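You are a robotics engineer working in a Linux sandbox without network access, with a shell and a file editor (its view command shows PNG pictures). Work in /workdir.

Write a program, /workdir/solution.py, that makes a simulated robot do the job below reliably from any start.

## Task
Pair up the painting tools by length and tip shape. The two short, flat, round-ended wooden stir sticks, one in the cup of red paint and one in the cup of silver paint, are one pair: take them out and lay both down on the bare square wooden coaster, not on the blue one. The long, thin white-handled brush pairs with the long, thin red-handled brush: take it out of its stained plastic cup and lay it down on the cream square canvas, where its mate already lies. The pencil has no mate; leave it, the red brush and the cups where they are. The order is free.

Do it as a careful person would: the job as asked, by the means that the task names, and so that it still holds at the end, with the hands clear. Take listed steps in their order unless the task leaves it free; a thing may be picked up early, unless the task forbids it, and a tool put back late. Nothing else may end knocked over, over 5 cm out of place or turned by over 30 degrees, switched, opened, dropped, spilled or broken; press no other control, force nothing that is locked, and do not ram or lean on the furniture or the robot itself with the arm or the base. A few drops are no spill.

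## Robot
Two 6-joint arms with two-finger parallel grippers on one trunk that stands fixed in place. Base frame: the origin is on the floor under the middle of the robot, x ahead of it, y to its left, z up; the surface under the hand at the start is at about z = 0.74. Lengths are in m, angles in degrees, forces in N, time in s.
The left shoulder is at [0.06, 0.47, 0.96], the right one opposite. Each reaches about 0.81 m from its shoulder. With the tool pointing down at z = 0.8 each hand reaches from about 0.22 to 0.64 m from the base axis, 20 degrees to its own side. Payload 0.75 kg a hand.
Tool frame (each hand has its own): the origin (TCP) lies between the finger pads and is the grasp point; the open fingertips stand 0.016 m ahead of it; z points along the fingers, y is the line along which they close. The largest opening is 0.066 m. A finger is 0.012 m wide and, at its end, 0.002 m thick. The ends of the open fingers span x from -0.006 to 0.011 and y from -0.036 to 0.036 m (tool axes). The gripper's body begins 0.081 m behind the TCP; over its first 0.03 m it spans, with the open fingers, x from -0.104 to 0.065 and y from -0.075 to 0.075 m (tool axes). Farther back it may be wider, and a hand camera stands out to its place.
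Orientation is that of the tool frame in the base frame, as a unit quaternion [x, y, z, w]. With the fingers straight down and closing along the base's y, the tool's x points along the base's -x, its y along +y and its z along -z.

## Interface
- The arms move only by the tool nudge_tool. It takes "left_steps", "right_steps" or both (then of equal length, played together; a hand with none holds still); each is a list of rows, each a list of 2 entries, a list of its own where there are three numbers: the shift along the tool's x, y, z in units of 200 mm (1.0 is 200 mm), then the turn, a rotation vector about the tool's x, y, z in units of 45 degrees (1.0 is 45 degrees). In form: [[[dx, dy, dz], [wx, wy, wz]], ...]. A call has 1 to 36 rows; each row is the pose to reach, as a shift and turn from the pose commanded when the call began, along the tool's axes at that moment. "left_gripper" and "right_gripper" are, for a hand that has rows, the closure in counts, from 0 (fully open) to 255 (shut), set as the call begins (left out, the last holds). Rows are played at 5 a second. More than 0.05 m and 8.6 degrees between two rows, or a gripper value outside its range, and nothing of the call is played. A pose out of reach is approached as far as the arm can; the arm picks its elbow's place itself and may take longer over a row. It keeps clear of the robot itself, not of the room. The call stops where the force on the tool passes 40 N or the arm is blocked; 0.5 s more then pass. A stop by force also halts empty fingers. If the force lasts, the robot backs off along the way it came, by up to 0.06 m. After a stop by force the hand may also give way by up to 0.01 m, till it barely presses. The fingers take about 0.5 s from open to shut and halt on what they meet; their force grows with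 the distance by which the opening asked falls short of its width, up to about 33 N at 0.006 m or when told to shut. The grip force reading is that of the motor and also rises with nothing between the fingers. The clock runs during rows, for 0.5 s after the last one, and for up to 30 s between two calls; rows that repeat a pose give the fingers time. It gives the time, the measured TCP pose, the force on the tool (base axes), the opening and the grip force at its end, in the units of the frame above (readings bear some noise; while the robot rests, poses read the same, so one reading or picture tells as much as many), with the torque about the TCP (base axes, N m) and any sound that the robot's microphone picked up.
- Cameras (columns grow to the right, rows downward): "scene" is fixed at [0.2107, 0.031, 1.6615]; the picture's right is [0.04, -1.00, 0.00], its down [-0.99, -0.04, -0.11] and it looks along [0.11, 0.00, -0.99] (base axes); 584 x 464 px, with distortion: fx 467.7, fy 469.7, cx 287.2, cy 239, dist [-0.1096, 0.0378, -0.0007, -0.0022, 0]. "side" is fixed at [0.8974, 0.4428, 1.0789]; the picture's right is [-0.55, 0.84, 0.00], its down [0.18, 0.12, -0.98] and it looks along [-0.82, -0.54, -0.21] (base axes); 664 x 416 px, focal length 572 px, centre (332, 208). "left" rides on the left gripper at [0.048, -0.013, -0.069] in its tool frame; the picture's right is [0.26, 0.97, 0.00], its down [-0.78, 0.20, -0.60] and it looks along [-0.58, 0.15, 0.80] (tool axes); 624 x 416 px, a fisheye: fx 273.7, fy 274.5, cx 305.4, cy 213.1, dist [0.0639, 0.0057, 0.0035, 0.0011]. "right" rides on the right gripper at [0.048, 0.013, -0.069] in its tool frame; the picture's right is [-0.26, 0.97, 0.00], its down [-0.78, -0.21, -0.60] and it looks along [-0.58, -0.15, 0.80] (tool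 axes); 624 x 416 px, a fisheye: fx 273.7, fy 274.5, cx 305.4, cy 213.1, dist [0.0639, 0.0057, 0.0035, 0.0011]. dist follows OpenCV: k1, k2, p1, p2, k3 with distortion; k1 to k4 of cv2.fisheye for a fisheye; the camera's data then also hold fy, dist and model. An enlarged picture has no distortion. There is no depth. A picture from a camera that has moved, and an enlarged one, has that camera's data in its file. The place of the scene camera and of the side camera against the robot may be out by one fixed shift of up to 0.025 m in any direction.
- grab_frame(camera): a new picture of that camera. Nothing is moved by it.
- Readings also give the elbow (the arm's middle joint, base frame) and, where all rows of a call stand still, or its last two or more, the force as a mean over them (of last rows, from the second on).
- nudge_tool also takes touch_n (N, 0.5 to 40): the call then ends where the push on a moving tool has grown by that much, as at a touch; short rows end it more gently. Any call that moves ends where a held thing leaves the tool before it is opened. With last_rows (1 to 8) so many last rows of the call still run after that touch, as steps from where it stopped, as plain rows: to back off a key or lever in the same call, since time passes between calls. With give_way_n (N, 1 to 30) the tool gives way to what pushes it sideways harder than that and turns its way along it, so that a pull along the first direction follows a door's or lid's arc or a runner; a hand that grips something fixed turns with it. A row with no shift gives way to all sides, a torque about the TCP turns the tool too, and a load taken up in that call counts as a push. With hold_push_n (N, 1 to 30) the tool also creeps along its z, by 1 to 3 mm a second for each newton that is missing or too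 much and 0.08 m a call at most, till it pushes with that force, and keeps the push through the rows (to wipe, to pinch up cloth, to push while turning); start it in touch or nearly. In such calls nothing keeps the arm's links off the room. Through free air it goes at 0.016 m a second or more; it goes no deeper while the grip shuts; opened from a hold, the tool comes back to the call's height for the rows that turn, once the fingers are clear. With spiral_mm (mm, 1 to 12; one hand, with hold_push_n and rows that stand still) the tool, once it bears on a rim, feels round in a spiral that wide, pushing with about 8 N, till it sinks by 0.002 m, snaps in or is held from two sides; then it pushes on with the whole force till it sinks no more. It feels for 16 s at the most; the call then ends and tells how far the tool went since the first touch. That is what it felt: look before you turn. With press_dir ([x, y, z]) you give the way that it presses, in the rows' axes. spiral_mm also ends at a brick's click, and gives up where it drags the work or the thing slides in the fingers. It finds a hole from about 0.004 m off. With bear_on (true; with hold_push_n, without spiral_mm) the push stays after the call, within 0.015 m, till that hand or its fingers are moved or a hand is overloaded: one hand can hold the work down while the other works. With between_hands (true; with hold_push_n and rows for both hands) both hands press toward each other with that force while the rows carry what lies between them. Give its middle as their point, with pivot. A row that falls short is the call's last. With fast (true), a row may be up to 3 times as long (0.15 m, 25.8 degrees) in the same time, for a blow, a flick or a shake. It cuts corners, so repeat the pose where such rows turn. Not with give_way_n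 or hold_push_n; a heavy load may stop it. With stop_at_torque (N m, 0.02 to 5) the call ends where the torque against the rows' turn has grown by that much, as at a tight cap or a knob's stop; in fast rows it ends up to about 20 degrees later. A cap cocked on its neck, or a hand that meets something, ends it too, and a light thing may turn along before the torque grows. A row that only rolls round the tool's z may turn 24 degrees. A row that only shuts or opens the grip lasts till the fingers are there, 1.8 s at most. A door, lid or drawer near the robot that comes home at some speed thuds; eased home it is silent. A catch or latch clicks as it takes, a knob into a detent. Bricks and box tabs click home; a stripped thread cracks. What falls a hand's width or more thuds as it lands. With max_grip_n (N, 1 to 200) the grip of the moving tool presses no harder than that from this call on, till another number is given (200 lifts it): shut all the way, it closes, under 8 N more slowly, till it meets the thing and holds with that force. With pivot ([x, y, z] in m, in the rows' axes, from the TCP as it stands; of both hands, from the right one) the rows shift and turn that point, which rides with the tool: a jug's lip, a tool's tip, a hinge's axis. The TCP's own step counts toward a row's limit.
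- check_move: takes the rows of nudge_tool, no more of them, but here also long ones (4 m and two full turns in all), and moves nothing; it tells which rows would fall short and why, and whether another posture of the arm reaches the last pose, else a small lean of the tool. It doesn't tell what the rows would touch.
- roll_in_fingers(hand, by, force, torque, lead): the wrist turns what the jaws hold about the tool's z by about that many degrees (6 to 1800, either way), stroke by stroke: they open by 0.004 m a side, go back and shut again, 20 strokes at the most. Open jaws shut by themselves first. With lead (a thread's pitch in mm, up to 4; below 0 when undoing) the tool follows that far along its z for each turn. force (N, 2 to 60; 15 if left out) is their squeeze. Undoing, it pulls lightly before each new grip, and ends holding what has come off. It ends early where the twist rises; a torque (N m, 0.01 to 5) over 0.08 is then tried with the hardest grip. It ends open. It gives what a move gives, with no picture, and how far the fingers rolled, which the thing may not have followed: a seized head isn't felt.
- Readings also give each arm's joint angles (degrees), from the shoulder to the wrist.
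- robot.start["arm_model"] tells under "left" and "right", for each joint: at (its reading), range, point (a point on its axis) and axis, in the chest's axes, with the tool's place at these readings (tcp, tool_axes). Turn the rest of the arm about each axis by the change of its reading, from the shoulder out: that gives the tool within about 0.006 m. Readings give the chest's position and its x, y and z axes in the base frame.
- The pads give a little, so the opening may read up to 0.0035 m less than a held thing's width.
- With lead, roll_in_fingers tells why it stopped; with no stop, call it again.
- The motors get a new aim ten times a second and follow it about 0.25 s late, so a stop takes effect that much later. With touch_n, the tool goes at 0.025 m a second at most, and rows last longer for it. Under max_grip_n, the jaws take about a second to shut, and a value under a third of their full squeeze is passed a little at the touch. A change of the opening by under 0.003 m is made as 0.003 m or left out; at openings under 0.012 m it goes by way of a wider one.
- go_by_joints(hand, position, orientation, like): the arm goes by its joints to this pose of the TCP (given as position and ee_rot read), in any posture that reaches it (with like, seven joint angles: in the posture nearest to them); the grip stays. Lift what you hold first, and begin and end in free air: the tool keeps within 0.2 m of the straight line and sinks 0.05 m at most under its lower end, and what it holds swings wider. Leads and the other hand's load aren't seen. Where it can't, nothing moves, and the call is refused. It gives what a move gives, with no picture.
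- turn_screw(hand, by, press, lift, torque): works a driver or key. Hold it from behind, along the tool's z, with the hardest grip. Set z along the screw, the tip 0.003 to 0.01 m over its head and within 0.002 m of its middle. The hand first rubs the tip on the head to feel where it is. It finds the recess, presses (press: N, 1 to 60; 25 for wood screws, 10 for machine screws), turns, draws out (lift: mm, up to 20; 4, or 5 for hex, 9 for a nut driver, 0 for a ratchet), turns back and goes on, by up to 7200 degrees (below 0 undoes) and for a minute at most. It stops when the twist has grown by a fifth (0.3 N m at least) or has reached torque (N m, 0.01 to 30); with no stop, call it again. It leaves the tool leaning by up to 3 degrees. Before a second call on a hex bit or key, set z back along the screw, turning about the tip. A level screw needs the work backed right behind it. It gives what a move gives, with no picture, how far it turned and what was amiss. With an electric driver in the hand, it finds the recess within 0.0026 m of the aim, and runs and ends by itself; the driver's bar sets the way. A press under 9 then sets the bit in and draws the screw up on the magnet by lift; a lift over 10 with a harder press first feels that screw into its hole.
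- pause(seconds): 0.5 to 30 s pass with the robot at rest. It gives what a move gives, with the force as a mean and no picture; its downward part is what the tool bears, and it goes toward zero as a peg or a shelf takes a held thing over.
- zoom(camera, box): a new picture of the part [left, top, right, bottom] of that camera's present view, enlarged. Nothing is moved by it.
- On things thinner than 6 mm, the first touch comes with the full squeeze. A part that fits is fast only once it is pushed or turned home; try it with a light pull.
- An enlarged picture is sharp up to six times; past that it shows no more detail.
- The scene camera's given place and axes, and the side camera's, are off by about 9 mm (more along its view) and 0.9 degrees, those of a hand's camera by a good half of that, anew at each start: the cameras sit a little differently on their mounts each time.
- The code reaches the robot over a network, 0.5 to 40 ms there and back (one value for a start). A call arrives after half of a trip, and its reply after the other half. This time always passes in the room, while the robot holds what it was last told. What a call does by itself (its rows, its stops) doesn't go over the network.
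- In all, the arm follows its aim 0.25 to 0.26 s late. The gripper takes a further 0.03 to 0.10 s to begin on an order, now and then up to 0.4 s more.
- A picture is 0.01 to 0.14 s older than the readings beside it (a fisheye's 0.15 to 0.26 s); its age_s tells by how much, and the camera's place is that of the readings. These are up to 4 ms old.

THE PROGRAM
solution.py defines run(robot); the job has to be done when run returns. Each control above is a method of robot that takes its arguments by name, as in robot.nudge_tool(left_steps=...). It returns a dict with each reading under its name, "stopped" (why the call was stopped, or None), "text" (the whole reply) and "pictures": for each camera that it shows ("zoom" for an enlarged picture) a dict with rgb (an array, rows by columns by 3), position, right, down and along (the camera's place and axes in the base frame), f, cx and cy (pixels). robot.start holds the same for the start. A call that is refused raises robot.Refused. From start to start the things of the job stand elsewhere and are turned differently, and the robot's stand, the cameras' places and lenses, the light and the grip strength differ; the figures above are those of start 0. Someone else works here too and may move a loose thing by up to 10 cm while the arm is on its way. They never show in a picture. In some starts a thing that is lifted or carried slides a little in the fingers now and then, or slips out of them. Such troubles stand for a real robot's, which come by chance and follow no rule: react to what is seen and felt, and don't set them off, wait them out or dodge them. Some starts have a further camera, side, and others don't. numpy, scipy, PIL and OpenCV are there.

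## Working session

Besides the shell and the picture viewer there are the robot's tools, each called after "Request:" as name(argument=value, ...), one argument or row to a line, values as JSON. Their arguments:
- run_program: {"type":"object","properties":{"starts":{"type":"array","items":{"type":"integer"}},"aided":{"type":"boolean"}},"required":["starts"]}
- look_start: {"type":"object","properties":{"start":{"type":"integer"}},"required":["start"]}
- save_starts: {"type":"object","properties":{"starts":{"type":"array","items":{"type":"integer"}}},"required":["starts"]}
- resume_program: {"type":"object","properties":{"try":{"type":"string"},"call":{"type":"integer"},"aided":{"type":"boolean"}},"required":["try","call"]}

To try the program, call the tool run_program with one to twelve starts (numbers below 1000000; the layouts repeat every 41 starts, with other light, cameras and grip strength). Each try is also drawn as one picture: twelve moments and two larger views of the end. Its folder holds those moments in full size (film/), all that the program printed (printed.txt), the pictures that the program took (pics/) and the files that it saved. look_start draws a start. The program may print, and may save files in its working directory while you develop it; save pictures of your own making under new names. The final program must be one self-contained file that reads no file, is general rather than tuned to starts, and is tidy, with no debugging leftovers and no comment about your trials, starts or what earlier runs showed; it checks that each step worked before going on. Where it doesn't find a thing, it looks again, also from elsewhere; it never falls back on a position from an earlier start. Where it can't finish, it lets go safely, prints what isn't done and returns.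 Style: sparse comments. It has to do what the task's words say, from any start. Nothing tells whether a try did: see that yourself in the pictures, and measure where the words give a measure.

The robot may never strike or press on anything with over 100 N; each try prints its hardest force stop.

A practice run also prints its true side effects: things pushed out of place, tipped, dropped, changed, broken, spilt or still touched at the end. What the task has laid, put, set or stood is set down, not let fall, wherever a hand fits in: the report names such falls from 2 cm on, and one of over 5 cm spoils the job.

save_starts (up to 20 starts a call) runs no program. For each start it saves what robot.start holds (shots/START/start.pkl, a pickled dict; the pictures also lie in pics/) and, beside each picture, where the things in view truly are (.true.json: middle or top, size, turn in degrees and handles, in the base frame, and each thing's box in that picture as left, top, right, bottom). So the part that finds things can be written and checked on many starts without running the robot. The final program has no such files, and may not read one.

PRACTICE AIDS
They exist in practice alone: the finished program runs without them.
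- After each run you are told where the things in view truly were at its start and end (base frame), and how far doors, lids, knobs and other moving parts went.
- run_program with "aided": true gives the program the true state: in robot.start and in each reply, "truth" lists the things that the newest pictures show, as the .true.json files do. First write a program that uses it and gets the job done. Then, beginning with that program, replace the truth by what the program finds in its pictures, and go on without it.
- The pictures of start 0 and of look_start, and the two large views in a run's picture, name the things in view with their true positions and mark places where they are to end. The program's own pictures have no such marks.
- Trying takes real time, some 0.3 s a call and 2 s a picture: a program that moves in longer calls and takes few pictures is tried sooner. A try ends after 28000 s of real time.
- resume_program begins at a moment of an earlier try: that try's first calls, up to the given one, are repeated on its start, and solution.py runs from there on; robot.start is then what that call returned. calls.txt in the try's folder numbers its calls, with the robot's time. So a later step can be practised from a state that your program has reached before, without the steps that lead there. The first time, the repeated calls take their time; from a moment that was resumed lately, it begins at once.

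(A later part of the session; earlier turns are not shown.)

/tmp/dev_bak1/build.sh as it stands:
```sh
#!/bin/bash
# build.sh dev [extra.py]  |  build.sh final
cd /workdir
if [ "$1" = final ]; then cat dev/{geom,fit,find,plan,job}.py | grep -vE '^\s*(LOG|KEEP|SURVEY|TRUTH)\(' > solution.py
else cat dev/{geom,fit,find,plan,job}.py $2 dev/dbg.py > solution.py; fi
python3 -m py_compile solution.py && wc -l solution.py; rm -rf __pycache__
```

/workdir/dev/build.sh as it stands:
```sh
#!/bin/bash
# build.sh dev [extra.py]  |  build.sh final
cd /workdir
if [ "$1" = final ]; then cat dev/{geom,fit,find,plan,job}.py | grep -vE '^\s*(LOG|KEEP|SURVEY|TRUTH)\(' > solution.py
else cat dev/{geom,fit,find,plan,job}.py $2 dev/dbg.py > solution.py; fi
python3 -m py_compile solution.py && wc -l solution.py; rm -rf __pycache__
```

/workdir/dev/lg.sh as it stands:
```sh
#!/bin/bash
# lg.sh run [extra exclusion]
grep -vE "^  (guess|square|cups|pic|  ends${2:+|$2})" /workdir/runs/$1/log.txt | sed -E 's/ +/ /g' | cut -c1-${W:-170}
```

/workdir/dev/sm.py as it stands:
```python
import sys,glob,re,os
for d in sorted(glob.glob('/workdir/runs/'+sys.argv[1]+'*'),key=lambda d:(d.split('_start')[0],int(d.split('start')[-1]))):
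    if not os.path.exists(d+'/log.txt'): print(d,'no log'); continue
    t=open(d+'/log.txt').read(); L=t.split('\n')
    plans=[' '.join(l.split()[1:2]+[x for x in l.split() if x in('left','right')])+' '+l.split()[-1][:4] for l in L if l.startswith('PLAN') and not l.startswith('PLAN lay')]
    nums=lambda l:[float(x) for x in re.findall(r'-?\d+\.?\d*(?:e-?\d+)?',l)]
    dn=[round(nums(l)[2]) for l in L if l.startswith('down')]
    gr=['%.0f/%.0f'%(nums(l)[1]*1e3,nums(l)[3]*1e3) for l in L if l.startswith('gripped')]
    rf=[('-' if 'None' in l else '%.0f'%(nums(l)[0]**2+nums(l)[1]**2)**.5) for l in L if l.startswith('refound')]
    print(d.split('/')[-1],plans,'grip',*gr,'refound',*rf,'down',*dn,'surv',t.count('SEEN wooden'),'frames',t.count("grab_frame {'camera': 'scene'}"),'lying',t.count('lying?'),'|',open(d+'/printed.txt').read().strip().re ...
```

Request:
run_program(
  starts=[16,17,18,19,20,21,22,23,24,25],
)

```text
start 16: the program ran to its end; ended at 189 s after 112 calls; force stops 0; side effects: none; picture: runs/010_start16/film.png
truly, at the start (base frame, m): red stir stick middle [0.346, 0.039, 0.791], turned -45.0 degrees; square coaster middle [0.492, -0.013, 0.743], turned 156.0 degrees; silver stir stick middle [0.383, -0.127, 0.791], turned 11.0 degrees; art brush middle [0.554, 0.158, 0.814], turned 110.0 degrees; stretched canvas middle [0.36, 0.25, 0.758], turned -90.0 degrees; silver paint cup middle [0.38, -0.11, 0.768], turned -90.0 degrees; red paint cup middle [0.36, 0.05, 0.768], turned -30.0 degrees; pencil middle [0.35, -0.2, 0.744], turned -90.0 degrees; craft brush middle [0.398, 0.25, 0.78], turned -90.0 degrees; sponge middle [0.545, -0.225, 0.756]; stained cup middle [0.53, 0.15, 0.771], turned -90.0 degrees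; gold paint flip lid middle [0.582, 0.346, 0.836], turned to -0.0 degrees (shut 0.0, open 150.0); gold paint cap middle [0.582, 0.346, 0.824], turned -1.0 degrees; pearl paint flip lid middle [0.607, 0.402, 0.836], turned to -0.0 degrees (shut 0.0, open 150.0); gold paint bottle middle [0.582, 0.346, 0.784], turned -1.0 degrees; sanding block middle [0.645, -0.225, 0.755], turned -86.0 degrees
truly, at the end (base frame, m): red stir stick middle [0.459, -0.013, 0.747], turned 172.0 degrees; square coaster middle [0.486, -0.012, 0.743], turned 157.0 degrees; silver stir stick middle [0.5, -0.012, 0.747], turned 2.0 degrees; art brush middle [0.365, 0.197, 0.78], turned 88.0 degrees; stretched canvas middle [0.36, 0.252, 0.758], turned -90.0 degrees; black paint flip lid middle [0.505, -0.735, 0.836], turned to -0.0 degrees (shut 0.0, open 150.0); black paint cap middle [0.505, -0.735, 0.824], turned -115.0 degrees; white paint flip lid middle [0.551, -0.7, 0.836], turned to -0.0 degrees (shut 0.0, open 150.0); white paint cap middle [0.551, -0.7, 0.824], turned -101.0 degrees; black paint bottle middle [0.505, -0.735, 0.784], turned -115.0 degrees; blue paint flip lid middle [0.597, -0.665, 0.836], turned to -0.0 degrees (shut 0.0, open 150.0); kitchen scale tare button middle [0.508, -0.44, 0.759], slid to -0.0 (shut 0.0, open 0.002); blue paint cap middle [0.597, -0.665, 0.824], turned -87.0 degrees; white paint bottle middle [0.551, -0.7, 0.784], turned -101.0 degrees; round blank middle [0.555, -0.555, 0.743], turned -90.0 degrees; blue paint bottle middle [0.597, -0.665, 0.784], turned -87.0 degrees
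truly, parts that move: gold paint flip lid turns from 0 (shut) to 150 (open) degrees: -0 at the start, -0 to -0 on the way, -0 at the end; pearl paint flip lid turns from 0 (shut) to 150 (open) degrees: -0 at the start, -0 to -0 on the way, -0 at the end; black paint flip lid turns from 0 (shut) to 150 (open) degrees: -0 at the start, -0 to -0 on the way, -0 at the end; white paint flip lid turns from 0 (shut) to 150 (open) degrees: -0 at the start, -0 to -0 on the way, -0 at the end; kitchen scale tare button slides from 0 (shut) to 2 (open) mm: -0 at the start, -0 to -0 on the way, -0 at the end; blue paint flip lid turns from 0 (shut) to 150 (open) degrees: -0 at the start, -0 to -0 on the way, -0 at the end

start 17: the program ran to its end; ended at 144 s after 87 calls; force stops 0; side effects: none; picture: runs/010_start17/film.png
truly, at the start (base frame, m): red stir stick middle [0.296, -0.011, 0.791], turned -45.0 degrees; square coaster middle [0.451, -0.039, 0.743], turned -78.0 degrees; silver stir stick middle [0.333, -0.177, 0.791], turned 11.0 degrees; art brush middle [0.504, 0.108, 0.814], turned 110.0 degrees; stretched canvas middle [0.31, 0.2, 0.758], turned -90.0 degrees; silver paint cup middle [0.33, -0.16, 0.768], turned -90.0 degrees; craft brush middle [0.348, 0.2, 0.78], turned -90.0 degrees; pencil middle [0.3, -0.25, 0.744], turned -90.0 degrees; red paint cup middle [0.31, 0.0, 0.768], turned -30.0 degrees; gold paint flip lid middle [0.532, 0.296, 0.836], turned to -0.0 degrees (shut 0.0, open 150.0); sponge middle [0.495, -0.275, 0.756]; gold paint cap middle [0.532, 0.296, 0.824], turned -1.0 degrees; stained cup middle [0.48, 0.1, 0.771], turned -90.0 degrees; pearl paint flip lid middle [0.557, 0.352, 0.836], turned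 to -0.0 degrees (shut 0.0, open 150.0); gold paint bottle middle [0.532, 0.296, 0.784], turned -1.0 degrees; pearl paint cap middle [0.557, 0.352, 0.824], turned -5.0 degrees
truly, at the end (base frame, m): red stir stick middle [0.455, -0.035, 0.747], turned -147.0 degrees; square coaster middle [0.451, -0.038, 0.743], turned -79.0 degrees; silver stir stick middle [0.437, -0.048, 0.747], turned 33.0 degrees; art brush middle [0.295, 0.147, 0.78], turned -93.0 degrees; stretched canvas middle [0.31, 0.199, 0.758], turned -90.0 degrees; black paint flip lid middle [0.455, -0.785, 0.836], turned to -0.0 degrees (shut 0.0, open 150.0); black paint cap middle [0.455, -0.785, 0.824], turned -115.0 degrees; kitchen scale tare button middle [0.458, -0.49, 0.759], slid to -0.0 (shut 0.0, open 0.002); white paint flip lid middle [0.501, -0.75, 0.836], turned to -0.0 degrees (shut 0.0, open 150.0); white paint cap middle [0.501, -0.75, 0.824], turned -101.0 degrees; blue paint flip lid middle [0.547, -0.715, 0.836], turned to -0.0 degrees (shut 0.0, open 150.0); blue paint cap middle [0.547, -0.715, 0.824], turned -87.0 degrees; round blank middle [0.505, -0.605, 0.743], turned -90.0 degrees; black paint bottle middle [0.455, -0.785, 0.784], turned -115.0 degrees; white paint bottle middle [0.501, -0.75, 0.784], turned -101.0 degrees; blue paint bottle middle [0.547, -0.715, 0.784], turned -87.0 degrees
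truly, parts that move: gold paint flip lid turns from 0 (shut) to 150 (open) degrees: -0 at the start, -0 to -0 on the way, -0 at the end; pearl paint flip lid turns from 0 (shut) to 150 (open) degrees: -0 at the start, -0 to -0 on the way, -0 at the end; black paint flip lid turns from 0 (shut) to 150 (open) degrees: -0 at the start, -0 to -0 on the way, -0 at the end; kitchen scale tare button slides from 0 (shut) to 2 (open) mm: -0 at the start, -0 to -0 on the way, -0 at the end; white paint flip lid turns from 0 (shut) to 150 (open) degrees: -0 at the start, -0 to -0 on the way, -0 at the end; blue paint flip lid turns from 0 (shut) to 150 (open) degrees: -0 at the start, -0 to -0 on the way, -0 at the end

start 18: the program ran to its end; ended at 144 s after 93 calls; force stops 0; side effects: none; picture: runs/010_start18/film.png
truly, at the start (base frame, m): red stir stick middle [0.296, 0.039, 0.791], turned -45.0 degrees; square coaster middle [0.51, -0.049, 0.743], turned 119.0 degrees; silver stir stick middle [0.333, -0.127, 0.791], turned 11.0 degrees; art brush middle [0.504, 0.158, 0.814], turned 110.0 degrees; stretched canvas middle [0.31, 0.25, 0.758], turned -90.0 degrees; silver paint cup middle [0.33, -0.11, 0.768], turned -90.0 degrees; craft brush middle [0.348, 0.25, 0.78], turned -90.0 degrees; red paint cup middle [0.31, 0.05, 0.768], turned -30.0 degrees; pencil middle [0.3, -0.2, 0.744], turned -90.0 degrees; stained cup middle [0.48, 0.15, 0.771], turned -90.0 degrees; sponge middle [0.495, -0.225, 0.756]; gold paint flip lid middle [0.532, 0.346, 0.836], turned to -0.0 degrees (shut 0.0, open 150.0); gold paint cap middle [0.532, 0.346, 0.824], turned -1.0 degrees; gold paint bottle middle [0.532, 0.346, 0.784], turned -1.0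 degrees; sanding block middle [0.595, -0.225, 0.755], turned -86.0 degrees; pearl paint flip lid middle [0.557, 0.402, 0.836], turned to -0.0 degrees (shut 0.0, open 150.0)
truly, at the end (base frame, m): red stir stick middle [0.507, -0.035, 0.747], turned -113.0 degrees; square coaster middle [0.508, -0.052, 0.743], turned 119.0 degrees; silver stir stick middle [0.507, -0.063, 0.747], turned -111.0 degrees; art brush middle [0.315, 0.196, 0.78], turned 96.0 degrees; stretched canvas middle [0.31, 0.248, 0.758], turned -90.0 degrees; black paint flip lid middle [0.455, -0.735, 0.836], turned to -0.0 degrees (shut 0.0, open 150.0); black paint cap middle [0.455, -0.735, 0.824], turned -115.0 degrees; white paint flip lid middle [0.501, -0.7, 0.836], turned to -0.0 degrees (shut 0.0, open 150.0); white paint cap middle [0.501, -0.7, 0.824], turned -101.0 degrees; blue paint flip lid middle [0.547, -0.665, 0.836], turned to -0.0 degrees (shut 0.0, open 150.0); black paint bottle middle [0.455, -0.735, 0.784], turned -115.0 degrees; blue paint cap middle [0.547, -0.665, 0.824], turned -87.0 degrees; kitchen scale tare button middle [0.458, -0.44, 0.759], slid to -0.0 (shut 0.0, open 0.002); white paint bottle middle [0.501, -0.7, 0.784], turned -101.0 degrees; round blank middle [0.505, -0.555, 0.743], turned -90.0 degrees; blue paint bottle middle [0.547, -0.665, 0.784], turned -87.0 degrees
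truly, parts that move: gold paint flip lid turns from 0 (shut) to 150 (open) degrees: -0 at the start, -0 to -0 on the way, -0 at the end; pearl paint flip lid turns from 0 (shut) to 150 (open) degrees: -0 at the start, -0 to -0 on the way, -0 at the end; black paint flip lid turns from 0 (shut) to 150 (open) degrees: -0 at the start, -0 to -0 on the way, -0 at the end; white paint flip lid turns from 0 (shut) to 150 (open) degrees: -0 at the start, -0 to -0 on the way, -0 at the end; blue paint flip lid turns from 0 (shut) to 150 (open) degrees: -0 at the start, -0 to -0 on the way, -0 at the end; kitchen scale tare button slides from 0 (shut) to 2 (open) mm: -0 at the start, -0 to -0 on the way, -0 at the end

start 19: the program ran to its end; ended at 138 s after 82 calls; force stops 0; side effects: none; picture: runs/010_start19/film.png
truly, at the start (base frame, m): red stir stick middle [0.296, 0.089, 0.791], turned -45.0 degrees; square coaster middle [0.466, 0.076, 0.743], turned 148.0 degrees; silver stir stick middle [0.333, -0.077, 0.791], turned 11.0 degrees; art brush middle [0.504, 0.208, 0.814], turned 110.0 degrees; stretched canvas middle [0.31, 0.3, 0.758], turned -90.0 degrees; silver paint cup middle [0.33, -0.06, 0.768], turned -90.0 degrees; red paint cup middle [0.31, 0.1, 0.768], turned -30.0 degrees; gold paint flip lid middle [0.532, 0.396, 0.836], turned to -0.0 degrees (shut 0.0, open 150.0); gold paint cap middle [0.532, 0.396, 0.824], turned -1.0 degrees; craft brush middle [0.348, 0.3, 0.78], turned -90.0 degrees; pencil middle [0.3, -0.15, 0.744], turned -90.0 degrees; pearl paint flip lid middle [0.557, 0.452, 0.836], turned to -0.0 degrees (shut 0.0, open 150.0); pearl paint cap middle [0.557, 0.452, 0.824], turned -5.0 degrees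; gold paint bottle middle [0.532, 0.396, 0.784], turned -1.0 degrees; stained cup middle [0.48, 0.2, 0.771], turned -90.0 degrees; sponge middle [0.495, -0.175, 0.756]
truly, at the end (base frame, m): red stir stick middle [0.456, 0.091, 0.747], turned -70.0 degrees; square coaster middle [0.467, 0.077, 0.743], turned 148.0 degrees; silver stir stick middle [0.471, 0.069, 0.747], turned -67.0 degrees; art brush middle [0.309, 0.25, 0.78], turned 92.0 degrees; stretched canvas middle [0.31, 0.3, 0.758], turned -90.0 degrees; black paint flip lid middle [0.455, -0.685, 0.836], turned to -0.0 degrees (shut 0.0, open 150.0); black paint cap middle [0.455, -0.685, 0.824], turned -115.0 degrees; white paint flip lid middle [0.501, -0.65, 0.836], turned to -0.0 degrees (shut 0.0, open 150.0); white paint cap middle [0.501, -0.65, 0.824], turned -101.0 degrees; black paint bottle middle [0.455, -0.685, 0.784], turned -115.0 degrees; blue paint flip lid middle [0.547, -0.615, 0.836], turned to -0.0 degrees (shut 0.0, open 150.0); blue paint cap middle [0.547, -0.615, 0.824], turned -87.0 degrees; white paint bottle middle [0.501, -0.65, 0.784], turned -101.0 degrees; pearl paint flip lid middle [0.557, 0.452, 0.836], turned to -0.0 degrees (shut 0.0, open 150.0); blue paint bottle middle [0.547, -0.615, 0.784], turned -87.0 degrees; gold paint flip lid middle [0.532, 0.396, 0.836], turned to -0.0 degrees (shut 0.0, open 150.0)
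truly, parts that move: gold paint flip lid turns from 0 (shut) to 150 (open) degrees: -0 at the start, -0 to -0 on the way, -0 at the end; pearl paint flip lid turns from 0 (shut) to 150 (open) degrees: -0 at the start, -0 to -0 on the way, -0 at the end; black paint flip lid turns from 0 (shut) to 150 (open) degrees: -0 at the start, -0 to -0 on the way, -0 at the end; white paint flip lid turns from 0 (shut) to 150 (open) degrees: -0 at the start, -0 to -0 on the way, -0 at the end; kitchen scale tare button slides from 0 (shut) to 2 (open) mm: -0 at the start, -0 to -0 on the way, -0 at the end; blue paint flip lid turns from 0 (shut) to 150 (open) degrees: -0 at the start, -0 to -0 on the way, -0 at the end

start 20: the program ran to its end; ended at 143 s after 87 calls; force stops 0; side effects: none; picture: runs/010_start20/film.png
truly, at the start (base frame, m): red stir stick middle [0.296, 0.089, 0.791], turned -45.0 degrees; square coaster middle [0.548, 0.002, 0.743], turned 35.0 degrees; silver stir stick middle [0.333, -0.077, 0.791], turned 11.0 degrees; art brush middle [0.504, 0.208, 0.814], turned 110.0 degrees; stretched canvas middle [0.31, 0.3, 0.758], turned -90.0 degrees; silver paint cup middle [0.33, -0.06, 0.768], turned -90.0 degrees; pencil middle [0.3, -0.15, 0.744], turned -90.0 degrees; gold paint flip lid middle [0.532, 0.396, 0.836], turned to -0.0 degrees (shut 0.0, open 150.0); gold paint cap middle [0.532, 0.396, 0.824], turned -1.0 degrees; pearl paint flip lid middle [0.557, 0.452, 0.836], turned to -0.0 degrees (shut 0.0, open 150.0); red paint cup middle [0.31, 0.1, 0.768], turned -30.0 degrees; pearl paint cap middle [0.557, 0.452, 0.824], turned -5.0 degrees; sponge middle [0.495, -0.175, 0.756]; gold paint bottle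 middle [0.532, 0.396, 0.784], turned -1.0 degrees; craft brush middle [0.347, 0.3, 0.78], turned -90.0 degrees; pearl paint bottle middle [0.557, 0.452, 0.784], turned -5.0 degrees
truly, at the end (base frame, m): red stir stick middle [0.537, -0.001, 0.747], turned -122.0 degrees; square coaster middle [0.542, 0.008, 0.743], turned 34.0 degrees; silver stir stick middle [0.549, 0.022, 0.747], turned -119.0 degrees; art brush middle [0.318, 0.246, 0.78], turned 95.0 degrees; stretched canvas middle [0.31, 0.299, 0.758], turned -90.0 degrees; black paint flip lid middle [0.455, -0.685, 0.836], turned to -0.0 degrees (shut 0.0, open 150.0); black paint cap middle [0.455, -0.685, 0.824], turned -115.0 degrees; white paint flip lid middle [0.501, -0.65, 0.836], turned to -0.0 degrees (shut 0.0, open 150.0); white paint cap middle [0.501, -0.65, 0.824], turned -101.0 degrees; black paint bottle middle [0.455, -0.685, 0.784], turned -115.0 degrees; blue paint flip lid middle [0.547, -0.615, 0.836], turned to -0.0 degrees (shut 0.0, open 150.0); blue paint cap middle [0.547, -0.615, 0.824], turned -87.0 degrees; white paint bottle middle [0.501, -0.65, 0.784], turned -101.0 degrees; pearl paint flip lid middle [0.557, 0.452, 0.836], turned to -0.0 degrees (shut 0.0, open 150.0); gold paint flip lid middle [0.532, 0.396, 0.836], turned to -0.0 degrees (shut 0.0, open 150.0); pearl paint cap middle [0.557, 0.452, 0.824], turned -5.0 degrees
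truly, parts that move: gold paint flip lid turns from 0 (shut) to 150 (open) degrees: -0 at the start, -0 to -0 on the way, -0 at the end; pearl paint flip lid turns from 0 (shut) to 150 (open) degrees: -0 at the start, -0 to -0 on the way, -0 at the end; spinner switch turns from 9 (shut) to -9 (open) degrees: 9 at the start, 9 to 9 on the way, 9 at the end; kitchen scale tare button slides from 0 (shut) to 2 (open) mm: -0 at the start, -0 to -0 on the way, -0 at the end; black paint flip lid turns from 0 (shut) to 150 (open) degrees: -0 at the start, -0 to -0 on the way, -0 at the end; white paint flip lid turns from 0 (shut) to 150 (open) degrees: -0 at the start, -0 to -0 on the way, -0 at the end; blue paint flip lid turns from 0 (shut) to 150 (open) degrees: -0 at the start, -0 to -0 on the way, -0 at the end

start 21: the program ran to its end; ended at 161 s after 95 calls; force stops 0; side effects: none; picture: runs/010_start21/film.png
truly, at the start (base frame, m): red stir stick middle [0.346, 0.089, 0.791], turned -45.0 degrees; square coaster middle [0.537, -0.028, 0.743], turned -140.0 degrees; silver stir stick middle [0.383, -0.077, 0.791], turned 11.0 degrees; art brush middle [0.554, 0.208, 0.814], turned 110.0 degrees; stretched canvas middle [0.36, 0.3, 0.758], turned -90.0 degrees; silver paint cup middle [0.38, -0.06, 0.768], turned -90.0 degrees; craft brush middle [0.398, 0.3, 0.78], turned -90.0 degrees; pencil middle [0.35, -0.15, 0.744], turned -90.0 degrees; red paint cup middle [0.36, 0.1, 0.768], turned -30.0 degrees; stained cup middle [0.53, 0.2, 0.771], turned -90.0 degrees; sponge middle [0.545, -0.175, 0.756]; gold paint flip lid middle [0.582, 0.396, 0.836], turned to -0.0 degrees (shut 0.0, open 150.0); gold paint cap middle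 [0.582, 0.396, 0.824], turned -1.0 degrees; gold paint bottle middle [0.582, 0.396, 0.784], turned -1.0 degrees; pearl paint flip lid middle [0.607, 0.452, 0.836], turned to -0.0 degrees (shut 0.0, open 150.0); pearl paint cap middle [0.607, 0.452, 0.824], turned -5.0 degrees
truly, at the end (base frame, m): red stir stick middle [0.647, -0.103, 0.741], turned -110.0 degrees; square coaster middle [0.54, -0.027, 0.743], turned -141.0 degrees; silver stir stick middle [0.523, -0.025, 0.747], turned 3.0 degrees; art brush middle [0.372, 0.235, 0.78], turned 101.0 degrees; stretched canvas middle [0.361, 0.299, 0.758], turned -90.0 degrees; black paint flip lid middle [0.505, -0.685, 0.836], turned to -0.0 degrees (shut 0.0, open 150.0); black paint cap middle [0.505, -0.685, 0.824], turned -115.0 degrees; white paint flip lid middle [0.551, -0.65, 0.836], turned to -0.0 degrees (shut 0.0, open 150.0); white paint cap middle [0.551, -0.65, 0.824], turned -101.0 degrees; black paint bottle middle [0.505, -0.685, 0.784], turned -115.0 degrees; blue paint flip lid middle [0.597, -0.615, 0.836], turned to -0.0 degrees (shut 0.0, open 150.0); white paint bottle middle [0.551, -0.65, 0.784], turned -101.0 degrees; blue paint cap middle [0.597, -0.615, 0.824], turned -87.0 degrees; craft brush middle [0.398, 0.299, 0.78], turned -90.0 degrees; kitchen scale tare button middle [0.508, -0.39, 0.759], slid to -0.0 (shut 0.0, open 0.002); pearl paint flip lid middle [0.607, 0.452, 0.836], turned to -0.0 degrees (shut 0.0, open 150.0)
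truly, parts that move: gold paint flip lid turns from 0 (shut) to 150 (open) degrees: -0 at the start, -0 to -0 on the way, -0 at the end; pearl paint flip lid turns from 0 (shut) to 150 (open) degrees: -0 at the start, -0 to -0 on the way, -0 at the end; black paint flip lid turns from 0 (shut) to 150 (open) degrees: -0 at the start, -0 to -0 on the way, -0 at the end; white paint flip lid turns from 0 (shut) to 150 (open) degrees: -0 at the start, -0 to -0 on the way, -0 at the end; blue paint flip lid turns from 0 (shut) to 150 (open) degrees: -0 at the start, -0 to -0 on the way, -0 at the end; kitchen scale tare button slides from 0 (shut) to 2 (open) mm: -0 at the start, -0 to -0 on the way, -0 at the end
red stir stick: it slipped out of the fingers
Not done: the red stir stick is not seen lying on the wooden coaster.

start 22: the program ran to its end; ended at 142 s after 85 calls; force stops 0; side effects: none; picture: runs/010_start22/film.png
truly, at the start (base frame, m): red stir stick middle [0.296, -0.011, 0.791], turned -45.0 degrees; square coaster middle [0.508, -0.066, 0.743], turned -166.0 degrees; silver stir stick middle [0.333, -0.177, 0.791], turned 11.0 degrees; art brush middle [0.504, 0.108, 0.814], turned 110.0 degrees; stretched canvas middle [0.31, 0.2, 0.758], turned -90.0 degrees; silver paint cup middle [0.33, -0.16, 0.768], turned -90.0 degrees; red paint cup middle [0.31, 0.0, 0.768], turned -30.0 degrees; craft brush middle [0.348, 0.2, 0.78], turned -90.0 degrees; pencil middle [0.3, -0.25, 0.744], turned -90.0 degrees; sponge middle [0.495, -0.275, 0.756]; stained cup middle [0.48, 0.1, 0.771], turned -90.0 degrees; gold paint flip lid middle [0.532, 0.296, 0.836], turned to -0.0 degrees (shut 0.0, open 150.0); gold paint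 cap middle [0.532, 0.296, 0.824], turned -1.0 degrees; sanding block middle [0.595, -0.275, 0.755], turned -86.0 degrees; gold paint bottle middle [0.532, 0.296, 0.784], turned -1.0 degrees
truly, at the end (base frame, m): red stir stick middle [0.507, -0.06, 0.747], turned -101.0 degrees; square coaster middle [0.504, -0.078, 0.743], turned -163.0 degrees; silver stir stick middle [0.503, -0.084, 0.747], turned -101.0 degrees; art brush middle [0.307, 0.144, 0.78], turned 85.0 degrees; stretched canvas middle [0.31, 0.202, 0.758], turned -90.0 degrees; black paint cap middle [0.455, -0.785, 0.824], turned -115.0 degrees; white paint flip lid middle [0.501, -0.75, 0.836], turned to -0.0 degrees (shut 0.0, open 150.0); kitchen scale tare button middle [0.458, -0.49, 0.759], slid to -0.0 (shut 0.0, open 0.002); white paint cap middle [0.501, -0.75, 0.824], turned -101.0 degrees; blue paint flip lid middle [0.547, -0.715, 0.836], turned to -0.0 degrees (shut 0.0, open 150.0); blue paint cap middle [0.547, -0.715, 0.824], turned -87.0 degrees; black paint bottle middle [0.455, -0.785, 0.784], turned -115.0 degrees; round blank middle [0.505, -0.605, 0.743], turned -90.0 degrees; white paint bottle middle [0.501, -0.75, 0.784], turned -101.0 degrees; blue paint bottle middle [0.547, -0.715, 0.784], turned -87.0 degrees; kitchen scale middle [0.523, -0.445, 0.749], turned -90.0 degrees
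truly, parts that move: gold paint flip lid turns from 0 (shut) to 150 (open) degrees: -0 at the start, -0 to -0 on the way, -0 at the end; black paint flip lid turns from 0 (shut) to 150 (open) degrees: -0 at the start, -0 to -0 on the way, -0 at the end; kitchen scale tare button slides from 0 (shut) to 2 (open) mm: -0 at the start, -0 to -0 on the way, -0 at the end; white paint flip lid turns from 0 (shut) to 150 (open) degrees: -0 at the start, -0 to -0 on the way, -0 at the end; pearl paint flip lid turns from 0 (shut) to 150 (open) degrees: -0 at the start, -0 to -0 on the way, -0 at the end; blue paint flip lid turns from 0 (shut) to 150 (open) degrees: -0 at the start, -0 to -0 on the way, -0 at the end

start 23: the program ran to its end; ended at 152 s after 93 calls; force stops 0; side effects: none; picture: runs/010_start23/film.png
truly, at the start (base frame, m): red stir stick middle [0.296, -0.061, 0.791], turned -45.0 degrees; square coaster middle [0.594, -0.172, 0.743], turned -120.0 degrees; silver stir stick middle [0.333, -0.227, 0.791], turned 11.0 degrees; art brush middle [0.504, 0.058, 0.814], turned 110.0 degrees; stretched canvas middle [0.31, 0.15, 0.758], turned -90.0 degrees; craft brush middle [0.347, 0.15, 0.78], turned -90.0 degrees; red paint cup middle [0.31, -0.05, 0.768], turned -30.0 degrees; silver paint cup middle [0.33, -0.21, 0.768], turned -90.0 degrees; pencil middle [0.3, -0.3, 0.744], turned -90.0 degrees; stained cup middle [0.48, 0.05, 0.771], turned -90.0 degrees; sponge middle [0.495, -0.325, 0.756]; gold paint flip lid middle [0.532, 0.246, 0.836], turned to -0.0 degrees (shut 0.0, open 150.0); gold paint cap middle [0.532, 0.246, 0.824], turned -1.0 degrees; sanding block middle [0.595, -0.325, 0.755], turned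 -86.0 degrees; gold paint bottle middle [0.532, 0.246, 0.784], turned -1.0 degrees; pearl paint flip lid middle [0.557, 0.302, 0.836], turned to -0.0 degrees (shut 0.0, open 150.0)
truly, at the end (base frame, m): red stir stick middle [0.587, -0.15, 0.747], turned -104.0 degrees; square coaster middle [0.594, -0.169, 0.743], turned -120.0 degrees; silver stir stick middle [0.582, -0.181, 0.747], turned -104.0 degrees; art brush middle [0.303, 0.109, 0.78], turned -86.0 degrees; stretched canvas middle [0.31, 0.15, 0.758], turned -90.0 degrees; kitchen scale tare button middle [0.458, -0.54, 0.759], slid to -0.0 (shut 0.0, open 0.002); black paint flip lid middle [0.455, -0.835, 0.836], turned to -0.0 degrees (shut 0.0, open 150.0); white paint flip lid middle [0.501, -0.8, 0.836], turned to -0.0 degrees (shut 0.0, open 150.0); black paint cap middle [0.455, -0.835, 0.824], turned -115.0 degrees; white paint cap middle [0.501, -0.8, 0.824], turned -101.0 degrees; round blank middle [0.505, -0.655, 0.743], turned -90.0 degrees; blue paint flip lid middle [0.547, -0.765, 0.836], turned to -0.0 degrees (shut 0.0, open 150.0); kitchen scale middle [0.523, -0.495, 0.749], turned -90.0 degrees; blue paint cap middle [0.547, -0.765, 0.824], turned -87.0 degrees; pencil middle [0.3, -0.3, 0.744], turned -90.0 degrees; black paint bottle middle [0.455, -0.835, 0.784], turned -115.0 degrees
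truly, parts that move: gold paint flip lid turns from 0 (shut) to 150 (open) degrees: -0 at the start, -0 to -0 on the way, -0 at the end; pearl paint flip lid turns from 0 (shut) to 150 (open) degrees: -0 at the start, -0 to -0 on the way, -0 at the end; kitchen scale tare button slides from 0 (shut) to 2 (open) mm: -0 at the start, -0 to -0 on the way, -0 at the end; black paint flip lid turns from 0 (shut) to 150 (open) degrees: -0 at the start, -0 to -0 on the way, -0 at the end; white paint flip lid turns from 0 (shut) to 150 (open) degrees: -0 at the start, -0 to -0 on the way, -0 at the end; blue paint flip lid turns from 0 (shut) to 150 (open) degrees: -0 at the start, -0 to -0 on the way, -0 at the end

start 24: the program ran to its end; ended at 148 s after 91 calls; force stops 0; side effects: none; picture: runs/010_start24/film.png
truly, at the start (base frame, m): red stir stick middle [0.296, -0.011, 0.791], turned -45.0 degrees; square coaster middle [0.531, -0.135, 0.743], turned -120.0 degrees; silver stir stick middle [0.333, -0.177, 0.791], turned 11.0 degrees; art brush middle [0.504, 0.108, 0.814], turned 110.0 degrees; stretched canvas middle [0.31, 0.2, 0.758], turned -90.0 degrees; silver paint cup middle [0.33, -0.16, 0.768], turned -90.0 degrees; craft brush middle [0.348, 0.2, 0.78], turned -90.0 degrees; red paint cup middle [0.31, 0.0, 0.768], turned -30.0 degrees; pencil middle [0.3, -0.25, 0.744], turned -90.0 degrees; sponge middle [0.495, -0.275, 0.756]; stained cup middle [0.48, 0.1, 0.771], turned -90.0 degrees; gold paint flip lid middle [0.532, 0.296, 0.836], turned to -0.0 degrees (shut 0.0, open 150.0); sanding block middle [0.595, -0.275, 0.755], turned -86.0 degrees; gold paint cap middle [0.532, 0.296, 0.824], turned -1.0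 degrees; gold paint bottle middle [0.532, 0.296, 0.784], turned -1.0 degrees; pearl paint flip lid middle [0.557, 0.352, 0.836], turned to -0.0 degrees (shut 0.0, open 150.0)
truly, at the end (base frame, m): red stir stick middle [0.536, -0.122, 0.747], turned -102.0 degrees; square coaster middle [0.53, -0.131, 0.743], turned -120.0 degrees; silver stir stick middle [0.52, -0.144, 0.747], turned -103.0 degrees; art brush middle [0.3, 0.149, 0.78], turned 87.0 degrees; stretched canvas middle [0.31, 0.199, 0.758], turned -90.0 degrees; kitchen scale tare button middle [0.458, -0.49, 0.759], slid to -0.0 (shut 0.0, open 0.002); white paint flip lid middle [0.501, -0.75, 0.836], turned to -0.0 degrees (shut 0.0, open 150.0); white paint cap middle [0.501, -0.75, 0.824], turned -101.0 degrees; blue paint flip lid middle [0.547, -0.715, 0.836], turned to -0.0 degrees (shut 0.0, open 150.0); blue paint cap middle [0.547, -0.715, 0.824], turned -87.0 degrees; round blank middle [0.505, -0.605, 0.743], turned -90.0 degrees; black paint bottle middle [0.455, -0.785, 0.784], turned -115.0 degrees; white paint bottle middle [0.501, -0.75, 0.784], turned -101.0 degrees; blue paint bottle middle [0.547, -0.715, 0.784], turned -87.0 degrees; kitchen scale middle [0.523, -0.445, 0.749], turned -90.0 degrees; red paint tube middle [0.624, 0.61, 0.83], turned 173.0 degrees
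truly, parts that move: gold paint flip lid turns from 0 (shut) to 150 (open) degrees: -0 at the start, -0 to -0 on the way, -0 at the end; pearl paint flip lid turns from 0 (shut) to 150 (open) degrees: -0 at the start, -0 to -0 on the way, -0 at the end; black paint flip lid turns from 0 (shut) to 150 (open) degrees: -0 at the start, -0 to -0 on the way, -0 at the end; kitchen scale tare button slides from 0 (shut) to 2 (open) mm: -0 at the start, -0 to -0 on the way, -0 at the end; white paint flip lid turns from 0 (shut) to 150 (open) degrees: -0 at the start, -0 to -0 on the way, -0 at the end; blue paint flip lid turns from 0 (shut) to 150 (open) degrees: -0 at the start, -0 to -0 on the way, -0 at the end

start 25: the program ran to its end; ended at 140 s after 82 calls; force stops 0; side effects: none; picture: runs/010_start25/film.png
truly, at the start (base frame, m): red stir stick middle [0.296, 0.039, 0.791], turned -45.0 degrees; square coaster middle [0.513, -0.023, 0.743], turned -91.0 degrees; silver stir stick middle [0.333, -0.127, 0.791], turned 11.0 degrees; art brush middle [0.504, 0.158, 0.814], turned 110.0 degrees; stretched canvas middle [0.31, 0.25, 0.758], turned -90.0 degrees; craft brush middle [0.347, 0.25, 0.78], turned -90.0 degrees; gold paint flip lid middle [0.532, 0.346, 0.836], turned to -0.0 degrees (shut 0.0, open 150.0); gold paint cap middle [0.532, 0.346, 0.824], turned -1.0 degrees; stained cup middle [0.48, 0.15, 0.771], turned -90.0 degrees; silver paint cup middle [0.33, -0.11, 0.768], turned -90.0 degrees; gold paint bottle middle [0.532, 0.346, 0.784], turned -1.0 degrees; pearl paint flip lid middle [0.557, 0.402, 0.836], turned to -0.0 degrees (shut 0.0, open 150.0); pearl paint cap middle [0.557, 0.402, 0.824],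 turned -5.0 degrees; pencil middle [0.3, -0.2, 0.744], turned -90.0 degrees; red paint cup middle [0.31, 0.05, 0.768], turned -30.0 degrees; pearl paint bottle middle [0.557, 0.402, 0.784], turned -5.0 degrees
truly, at the end (base frame, m): red stir stick middle [0.514, 0.005, 0.747], turned -104.0 degrees; square coaster middle [0.512, -0.017, 0.743], turned -92.0 degrees; silver stir stick middle [0.51, -0.031, 0.747], turned -98.0 degrees; art brush middle [0.306, 0.201, 0.78], turned 90.0 degrees; stretched canvas middle [0.31, 0.25, 0.758], turned -90.0 degrees; black paint flip lid middle [0.455, -0.735, 0.836], turned to -0.0 degrees (shut 0.0, open 150.0); black paint cap middle [0.455, -0.735, 0.824], turned -115.0 degrees; white paint flip lid middle [0.501, -0.7, 0.836], turned to -0.0 degrees (shut 0.0, open 150.0); white paint cap middle [0.501, -0.7, 0.824], turned -101.0 degrees; blue paint flip lid middle [0.547, -0.665, 0.836], turned to -0.0 degrees (shut 0.0, open 150.0); black paint bottle middle [0.455, -0.735, 0.784], turned -115.0 degrees; blue paint cap middle [0.547, -0.665, 0.824], turned -87.0 degrees; kitchen scale tare button middle [0.458, -0.44, 0.759], slid to -0.0 (shut 0.0, open 0.002); white paint bottle middle [0.501, -0.7, 0.784], turned -101.0 degrees; round blank middle [0.505, -0.555, 0.743], turned -90.0 degrees; pearl paint flip lid middle [0.557, 0.402, 0.836], turned to -0.0 degrees (shut 0.0, open 150.0)
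truly, parts that move: gold paint flip lid turns from 0 (shut) to 150 (open) degrees: -0 at the start, -0 to -0 on the way, -0 at the end; pearl paint flip lid turns from 0 (shut) to 150 (open) degrees: -0 at the start, -0 to -0 on the way, -0 at the end; black paint flip lid turns from 0 (shut) to 150 (open) degrees: -0 at the start, -0 to -0 on the way, -0 at the end; white paint flip lid turns from 0 (shut) to 150 (open) degrees: -0 at the start, -0 to -0 on the way, -0 at the end; blue paint flip lid turns from 0 (shut) to 150 (open) degrees: -0 at the start, -0 to -0 on the way, -0 at the end; kitchen scale tare button slides from 0 (shut) to 2 (open) mm: -0 at the start, -0 to -0 on the way, -0 at the end
```

```bash
cd /workdir; python3 dev/sm.py 010; dev/lg.sh 010_start21 "laid" | awk '/PLAN red/{f=1} f' | head -60
```

```text
010_start16 ['white left 0.39', 'silver right 0.71', 'red left 6.83', 'red left 5.29'] grip 48/2 20/1 22/2 48/21 refound 13 8 10 6 down -2 4 3 0 surv 5 frames 5 lying 0 | 
010_start17 ['white left 0.44', 'silver right 1.29', 'red left 0.75'] grip 50/2 18/2 20/6 refound 18 7 7 down -1 2 2 surv 4 frames 4 lying 0 | 
010_start18 ['white left 0.41', 'silver right 0.71', 'red left 0.64'] grip 58/2 18/-1 20/0 refound 2 13 14 down -9 6 0 surv 4 frames 4 lying 0 | 
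010_start19 ['white left 0.55', 'silver left 0.71', 'red left 1.16'] grip 48/2 19/4 18/2 refound 3 8 4 down 0 1 1 surv 4 frames 4 lying 1 | 
010_start20 ['white left 0.52', 'silver left 2.23', 'red left 0.32'] grip 47/3 17/2 19/4 refound 11 8 8 down -4 2 0 surv 4 frames 4 lying 0 | 
010_start21 ['white left 0.64', 'silver right 5.17', 'red left 1.51'] grip 48/1 20/7 21/1 refound - 4 8 down 0 2 surv 5 frames 5 lying 1 | red stir stick: it slipped out of the fingers | Not done: the red stir stick is not seen lying on the wooden coaster.
010_start22 ['white left 0.39', 'silver right 0.77', 'red right 1.29'] grip 48/2 21/0 18/-1 refound 10 9 9 down -4 3 3 surv 4 frames 4 lying 0 | 
010_start23 ['white left 0.97', 'silver right 0.52', 'red right 0.53'] grip 49/4 20/1 19/-2 refound - - 11 16 down -1 2 -2 surv 5 frames 5 lying 0 | 
010_start24 ['white left 0.31', 'silver right 0.68', 'red right 1.26'] grip 49/3 21/3 19/7 refound 7 11 8 down -1 2 1 surv 4 frames 4 lying 0 | 
010_start25 ['white left 0.44', 'silver right 0.83', 'red left 0.71'] grip 47/2 22/0 21/3 refound 9 19 8 down -3 3 3 surv 4 frames 4 lying 0 | 
PLAN red stir stick left 50 0.02 [ 0.564 -0.009 0.746] 292.6909 0.0 1.511
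 move left 16 [0.345 0.098 0.912] [ 2.442 -0.421 4.61 ] 0.6038 0.066 [-0.2, -0.2, 4.8] None 124.2
 rod red stir stick [ 6.194 -14.696 -3.673] [-2.515 -1.632 -0.557 -4.979] 0.8613 0.827 like 1.0
register [ 6.194 -14.696 -3.673] [ -0.714 -14.902 0. ]
 move left 5 [0.338 0.082 0.865] [ 3.763 -1.744 7.062] 0.6801 0.066 [2.9, -2.4, 5.4] None 126.3
 rod red stir stick [ 0.55 2.621 -2.478] [ 0.755 -0.18 0.317 -6.81 ] 0.9666 0.6652 like 0.8694
 move left 5 [0.332 0.075 0.817] [ 4.01 -1.508 6.127] 0.8136 0.066 [2.8, -1.6, 6.2] None 128.3
 rod red stir stick [-1.99 1.77 3.319] [ 0.446 0.065 -0.302 5.298] 0.9285 0.4381 like 0.7462
 move left 2 [0.33 0.077 0.815] [ 4.241 -1.41 -0.083] 0.633 0.066 [5.2, -6.0, 0.5] None 129.8
 move left 2 [0.328 0.079 0.815] [ 2.271 0.588 -6.792] 0.6992 0.066 [5.2, -6.2, -4.1] None 130.7
 move left 2 [0.328 0.078 0.815] [ -0.198 1.986 -13.002] 1.6145 0.066 [5.6, -9.5, -7.7] None 131.6
 move left 7 [0.328 0.079 0.817] [ 0.302 2.286 -10.902] 1.2272 0.0057 [8.0, -8.7, -0.2] None 136.3
gripped 0.0057 0.0211 50.2983 0.0011
 move left 8 [0.311 0.069 0.887] [ 0.446 4.822 -15.42 ] 1.7062 0.0057 [0.6, 0.4, -9.6] None 138.4
PLAN lay red stir stick [ 0.568 -0.025 0.746] 292.6909 0.0 3.6644
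carry level 0.09 0.0131
TEXT left joints allow a turn about the tool's z of: [140.0, -200.0] | heard: thud | stopped in row 21 (left hand): the held thing left the tool; the commanded pose is no
 move left 25 [0.552 0.009 0.875] [-2.092 -0.142 77.902] 0.9341 0.0 [17.1, -13.1, 1.0] stopped in row 21 (left hand): the held thing left the tool; the commanded pose is 
 move left 3 [0.551 0.009 0.872] [-0.5 0.4 -2.9] 0.2753 0.017 [20.9, -16.2, 0.9] None 144.9
 move left 4 [0.551 0.009 0.899] [-1.3 0.6 -5.8] 0.3579 0.017 [-7.2, 5.6, -6.0] None 146.2
 move left 20 [0.269 0.58 1.044] [-1.1 0.3 -6.5] 2.5849 0.066 [5.4, 0.2, -6.2] None 150.8
 rod white brush [-0.2 -0.873 -0.097] [-0.003 0.016 -0.02 0. ] 0.8772 like 1.0
 rod silver stir stick [-1.697 4.86 -0.145] [-0.385 -0.024 -2.324 0.141] 0.881 like 0.782
 rod red stir stick [-3.002 2.614 -0.343] [-0.056 -0.03 -2.352 -0.831] 0.3102 like 0.5864
 rod red stir stick [-0.212 -0.988 0.406] [-0.354 -0.018 -2.336 0.322] 0.8772 like 0.0
 rod red stir stick [ 1.475 0.811 -0.351] [ 0.171 0.081 -0.173 8.692] 0.5368 like 0.0
 rod red stir stick [ -0.763 -1.502 -18.984] [ 0.282 1.102 -66.917 -0.07 ] 0.3558 0.9448 like 0.1703
 rod red stir stick [ 6.992 2.886 -5.757] [ 3.762 4.002 -48.69 1.389] 0.7852 0.5009 like 0.0
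 rod red stir stick [-11.426 5.388 -6.107] [ -0.011 -0.356 -75.708 0.35 ] 0.2635 0.2232 like 0.3084
 lying? red stir stick 0.9204 [ 0.657 -0.115 0.745]
 rod red stir stick [ -5.916 -0.054 -10.801] [ 0.593 -1.848 0.116 3.527] 0.8647 like 0.9927
SEEN wooden coaster [ 0.543 -0.035 0.746] 39 False
SEEN canvas [0.365 0.294 0.776] -1 False
SEEN white brush [0.375 0.23 0.78 ] -170 False True
SEEN silver stir stick [ 0.526 -0.033 0.747] 93 False True
SEEN red stir stick [ 0.651 -0.113 0.741] -20 False False
```

View /workdir/runs/010_start21/film.png

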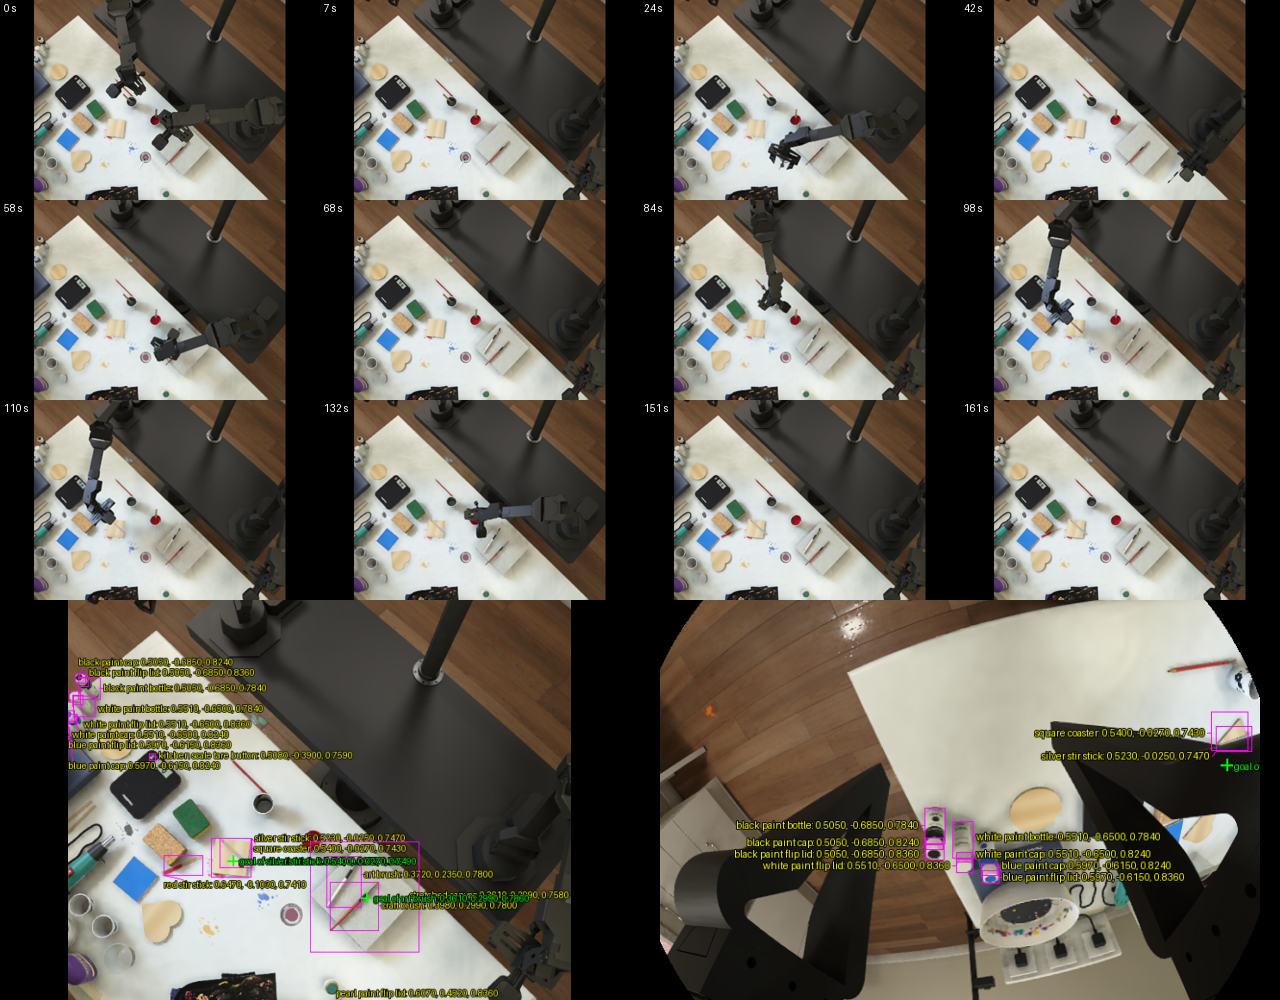

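```bash
cd /workdir; for d in runs/008* runs/009* runs/010*; do echo -n "${d##*start}: "; grep ^gripped $d/log.txt | awk '{printf "%s(%d) ", $2*1000,$4}'; echo; done | paste - - - ; grep -n "13[1-9]\.[0-9] s\|14[0-5]\.[0-9] s" runs/010_start21/calls.txt
cat > /tmp/x.py <<'E'


def run(robot):
    for k in range(1):
        robot.zoom(camera='left', box=[200, 60, 420, 280])
        robot.grab_frame(camera='left')
        robot.zoom(camera='scene', box=[270, 230, 370, 330])
E
dev/build.sh dev /tmp/x.py
```

```text
7: 5.5(63) 7.3(58) 7(53) 	8: 4.7(70) 7.2(63) 8.6(41) 	9: 5.6(63) 7(62) 7(70) 8.9(78) 8.7(77) 
10: 5.5(63) 6.5(59) 7(59) 	11: 6.4(63) 7(62) 8.7(46) 	12: 5.5(66) 7.3(59) 6.5(57) 
13: 6.4(62) 8.8(55) 6.6(46) 	14: 5.5(70) 8.1(58) 8.8(34) 	15: 5.1(62) 7.4(58) 8.6(32) 
16: 5.7(62) 7.3(63) 6.2(69) 8.6(65) 	17: 5.6(66) 7.2(66) 6.8(70) 	18: 5.7(61) 6.5(59) 7.8(50) 
19: 5.7(66) 7.3(71) 6(75) 	20: 5.4(66) 7.4(62) 7.7(59) 	21: 5.5(62) 8.5(58) 5.7(50) 
22: 5.4(62) 7.1(58) 7.1(50) 	23: 5.5(74) 7.4(58) 6.6(55) 	24: 6.5(58) 8.6(58) 8.7(46) 
25: 5.5(63) 7(59) 7.4(58) 		
82:82 131.6 s nudge_tool
83:83 136.3 s nudge_tool
84:84 138.4 s nudge_tool
85:85 143.6 s nudge_tool
86:86 144.9 s nudge_tool
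1483 solution.py
```

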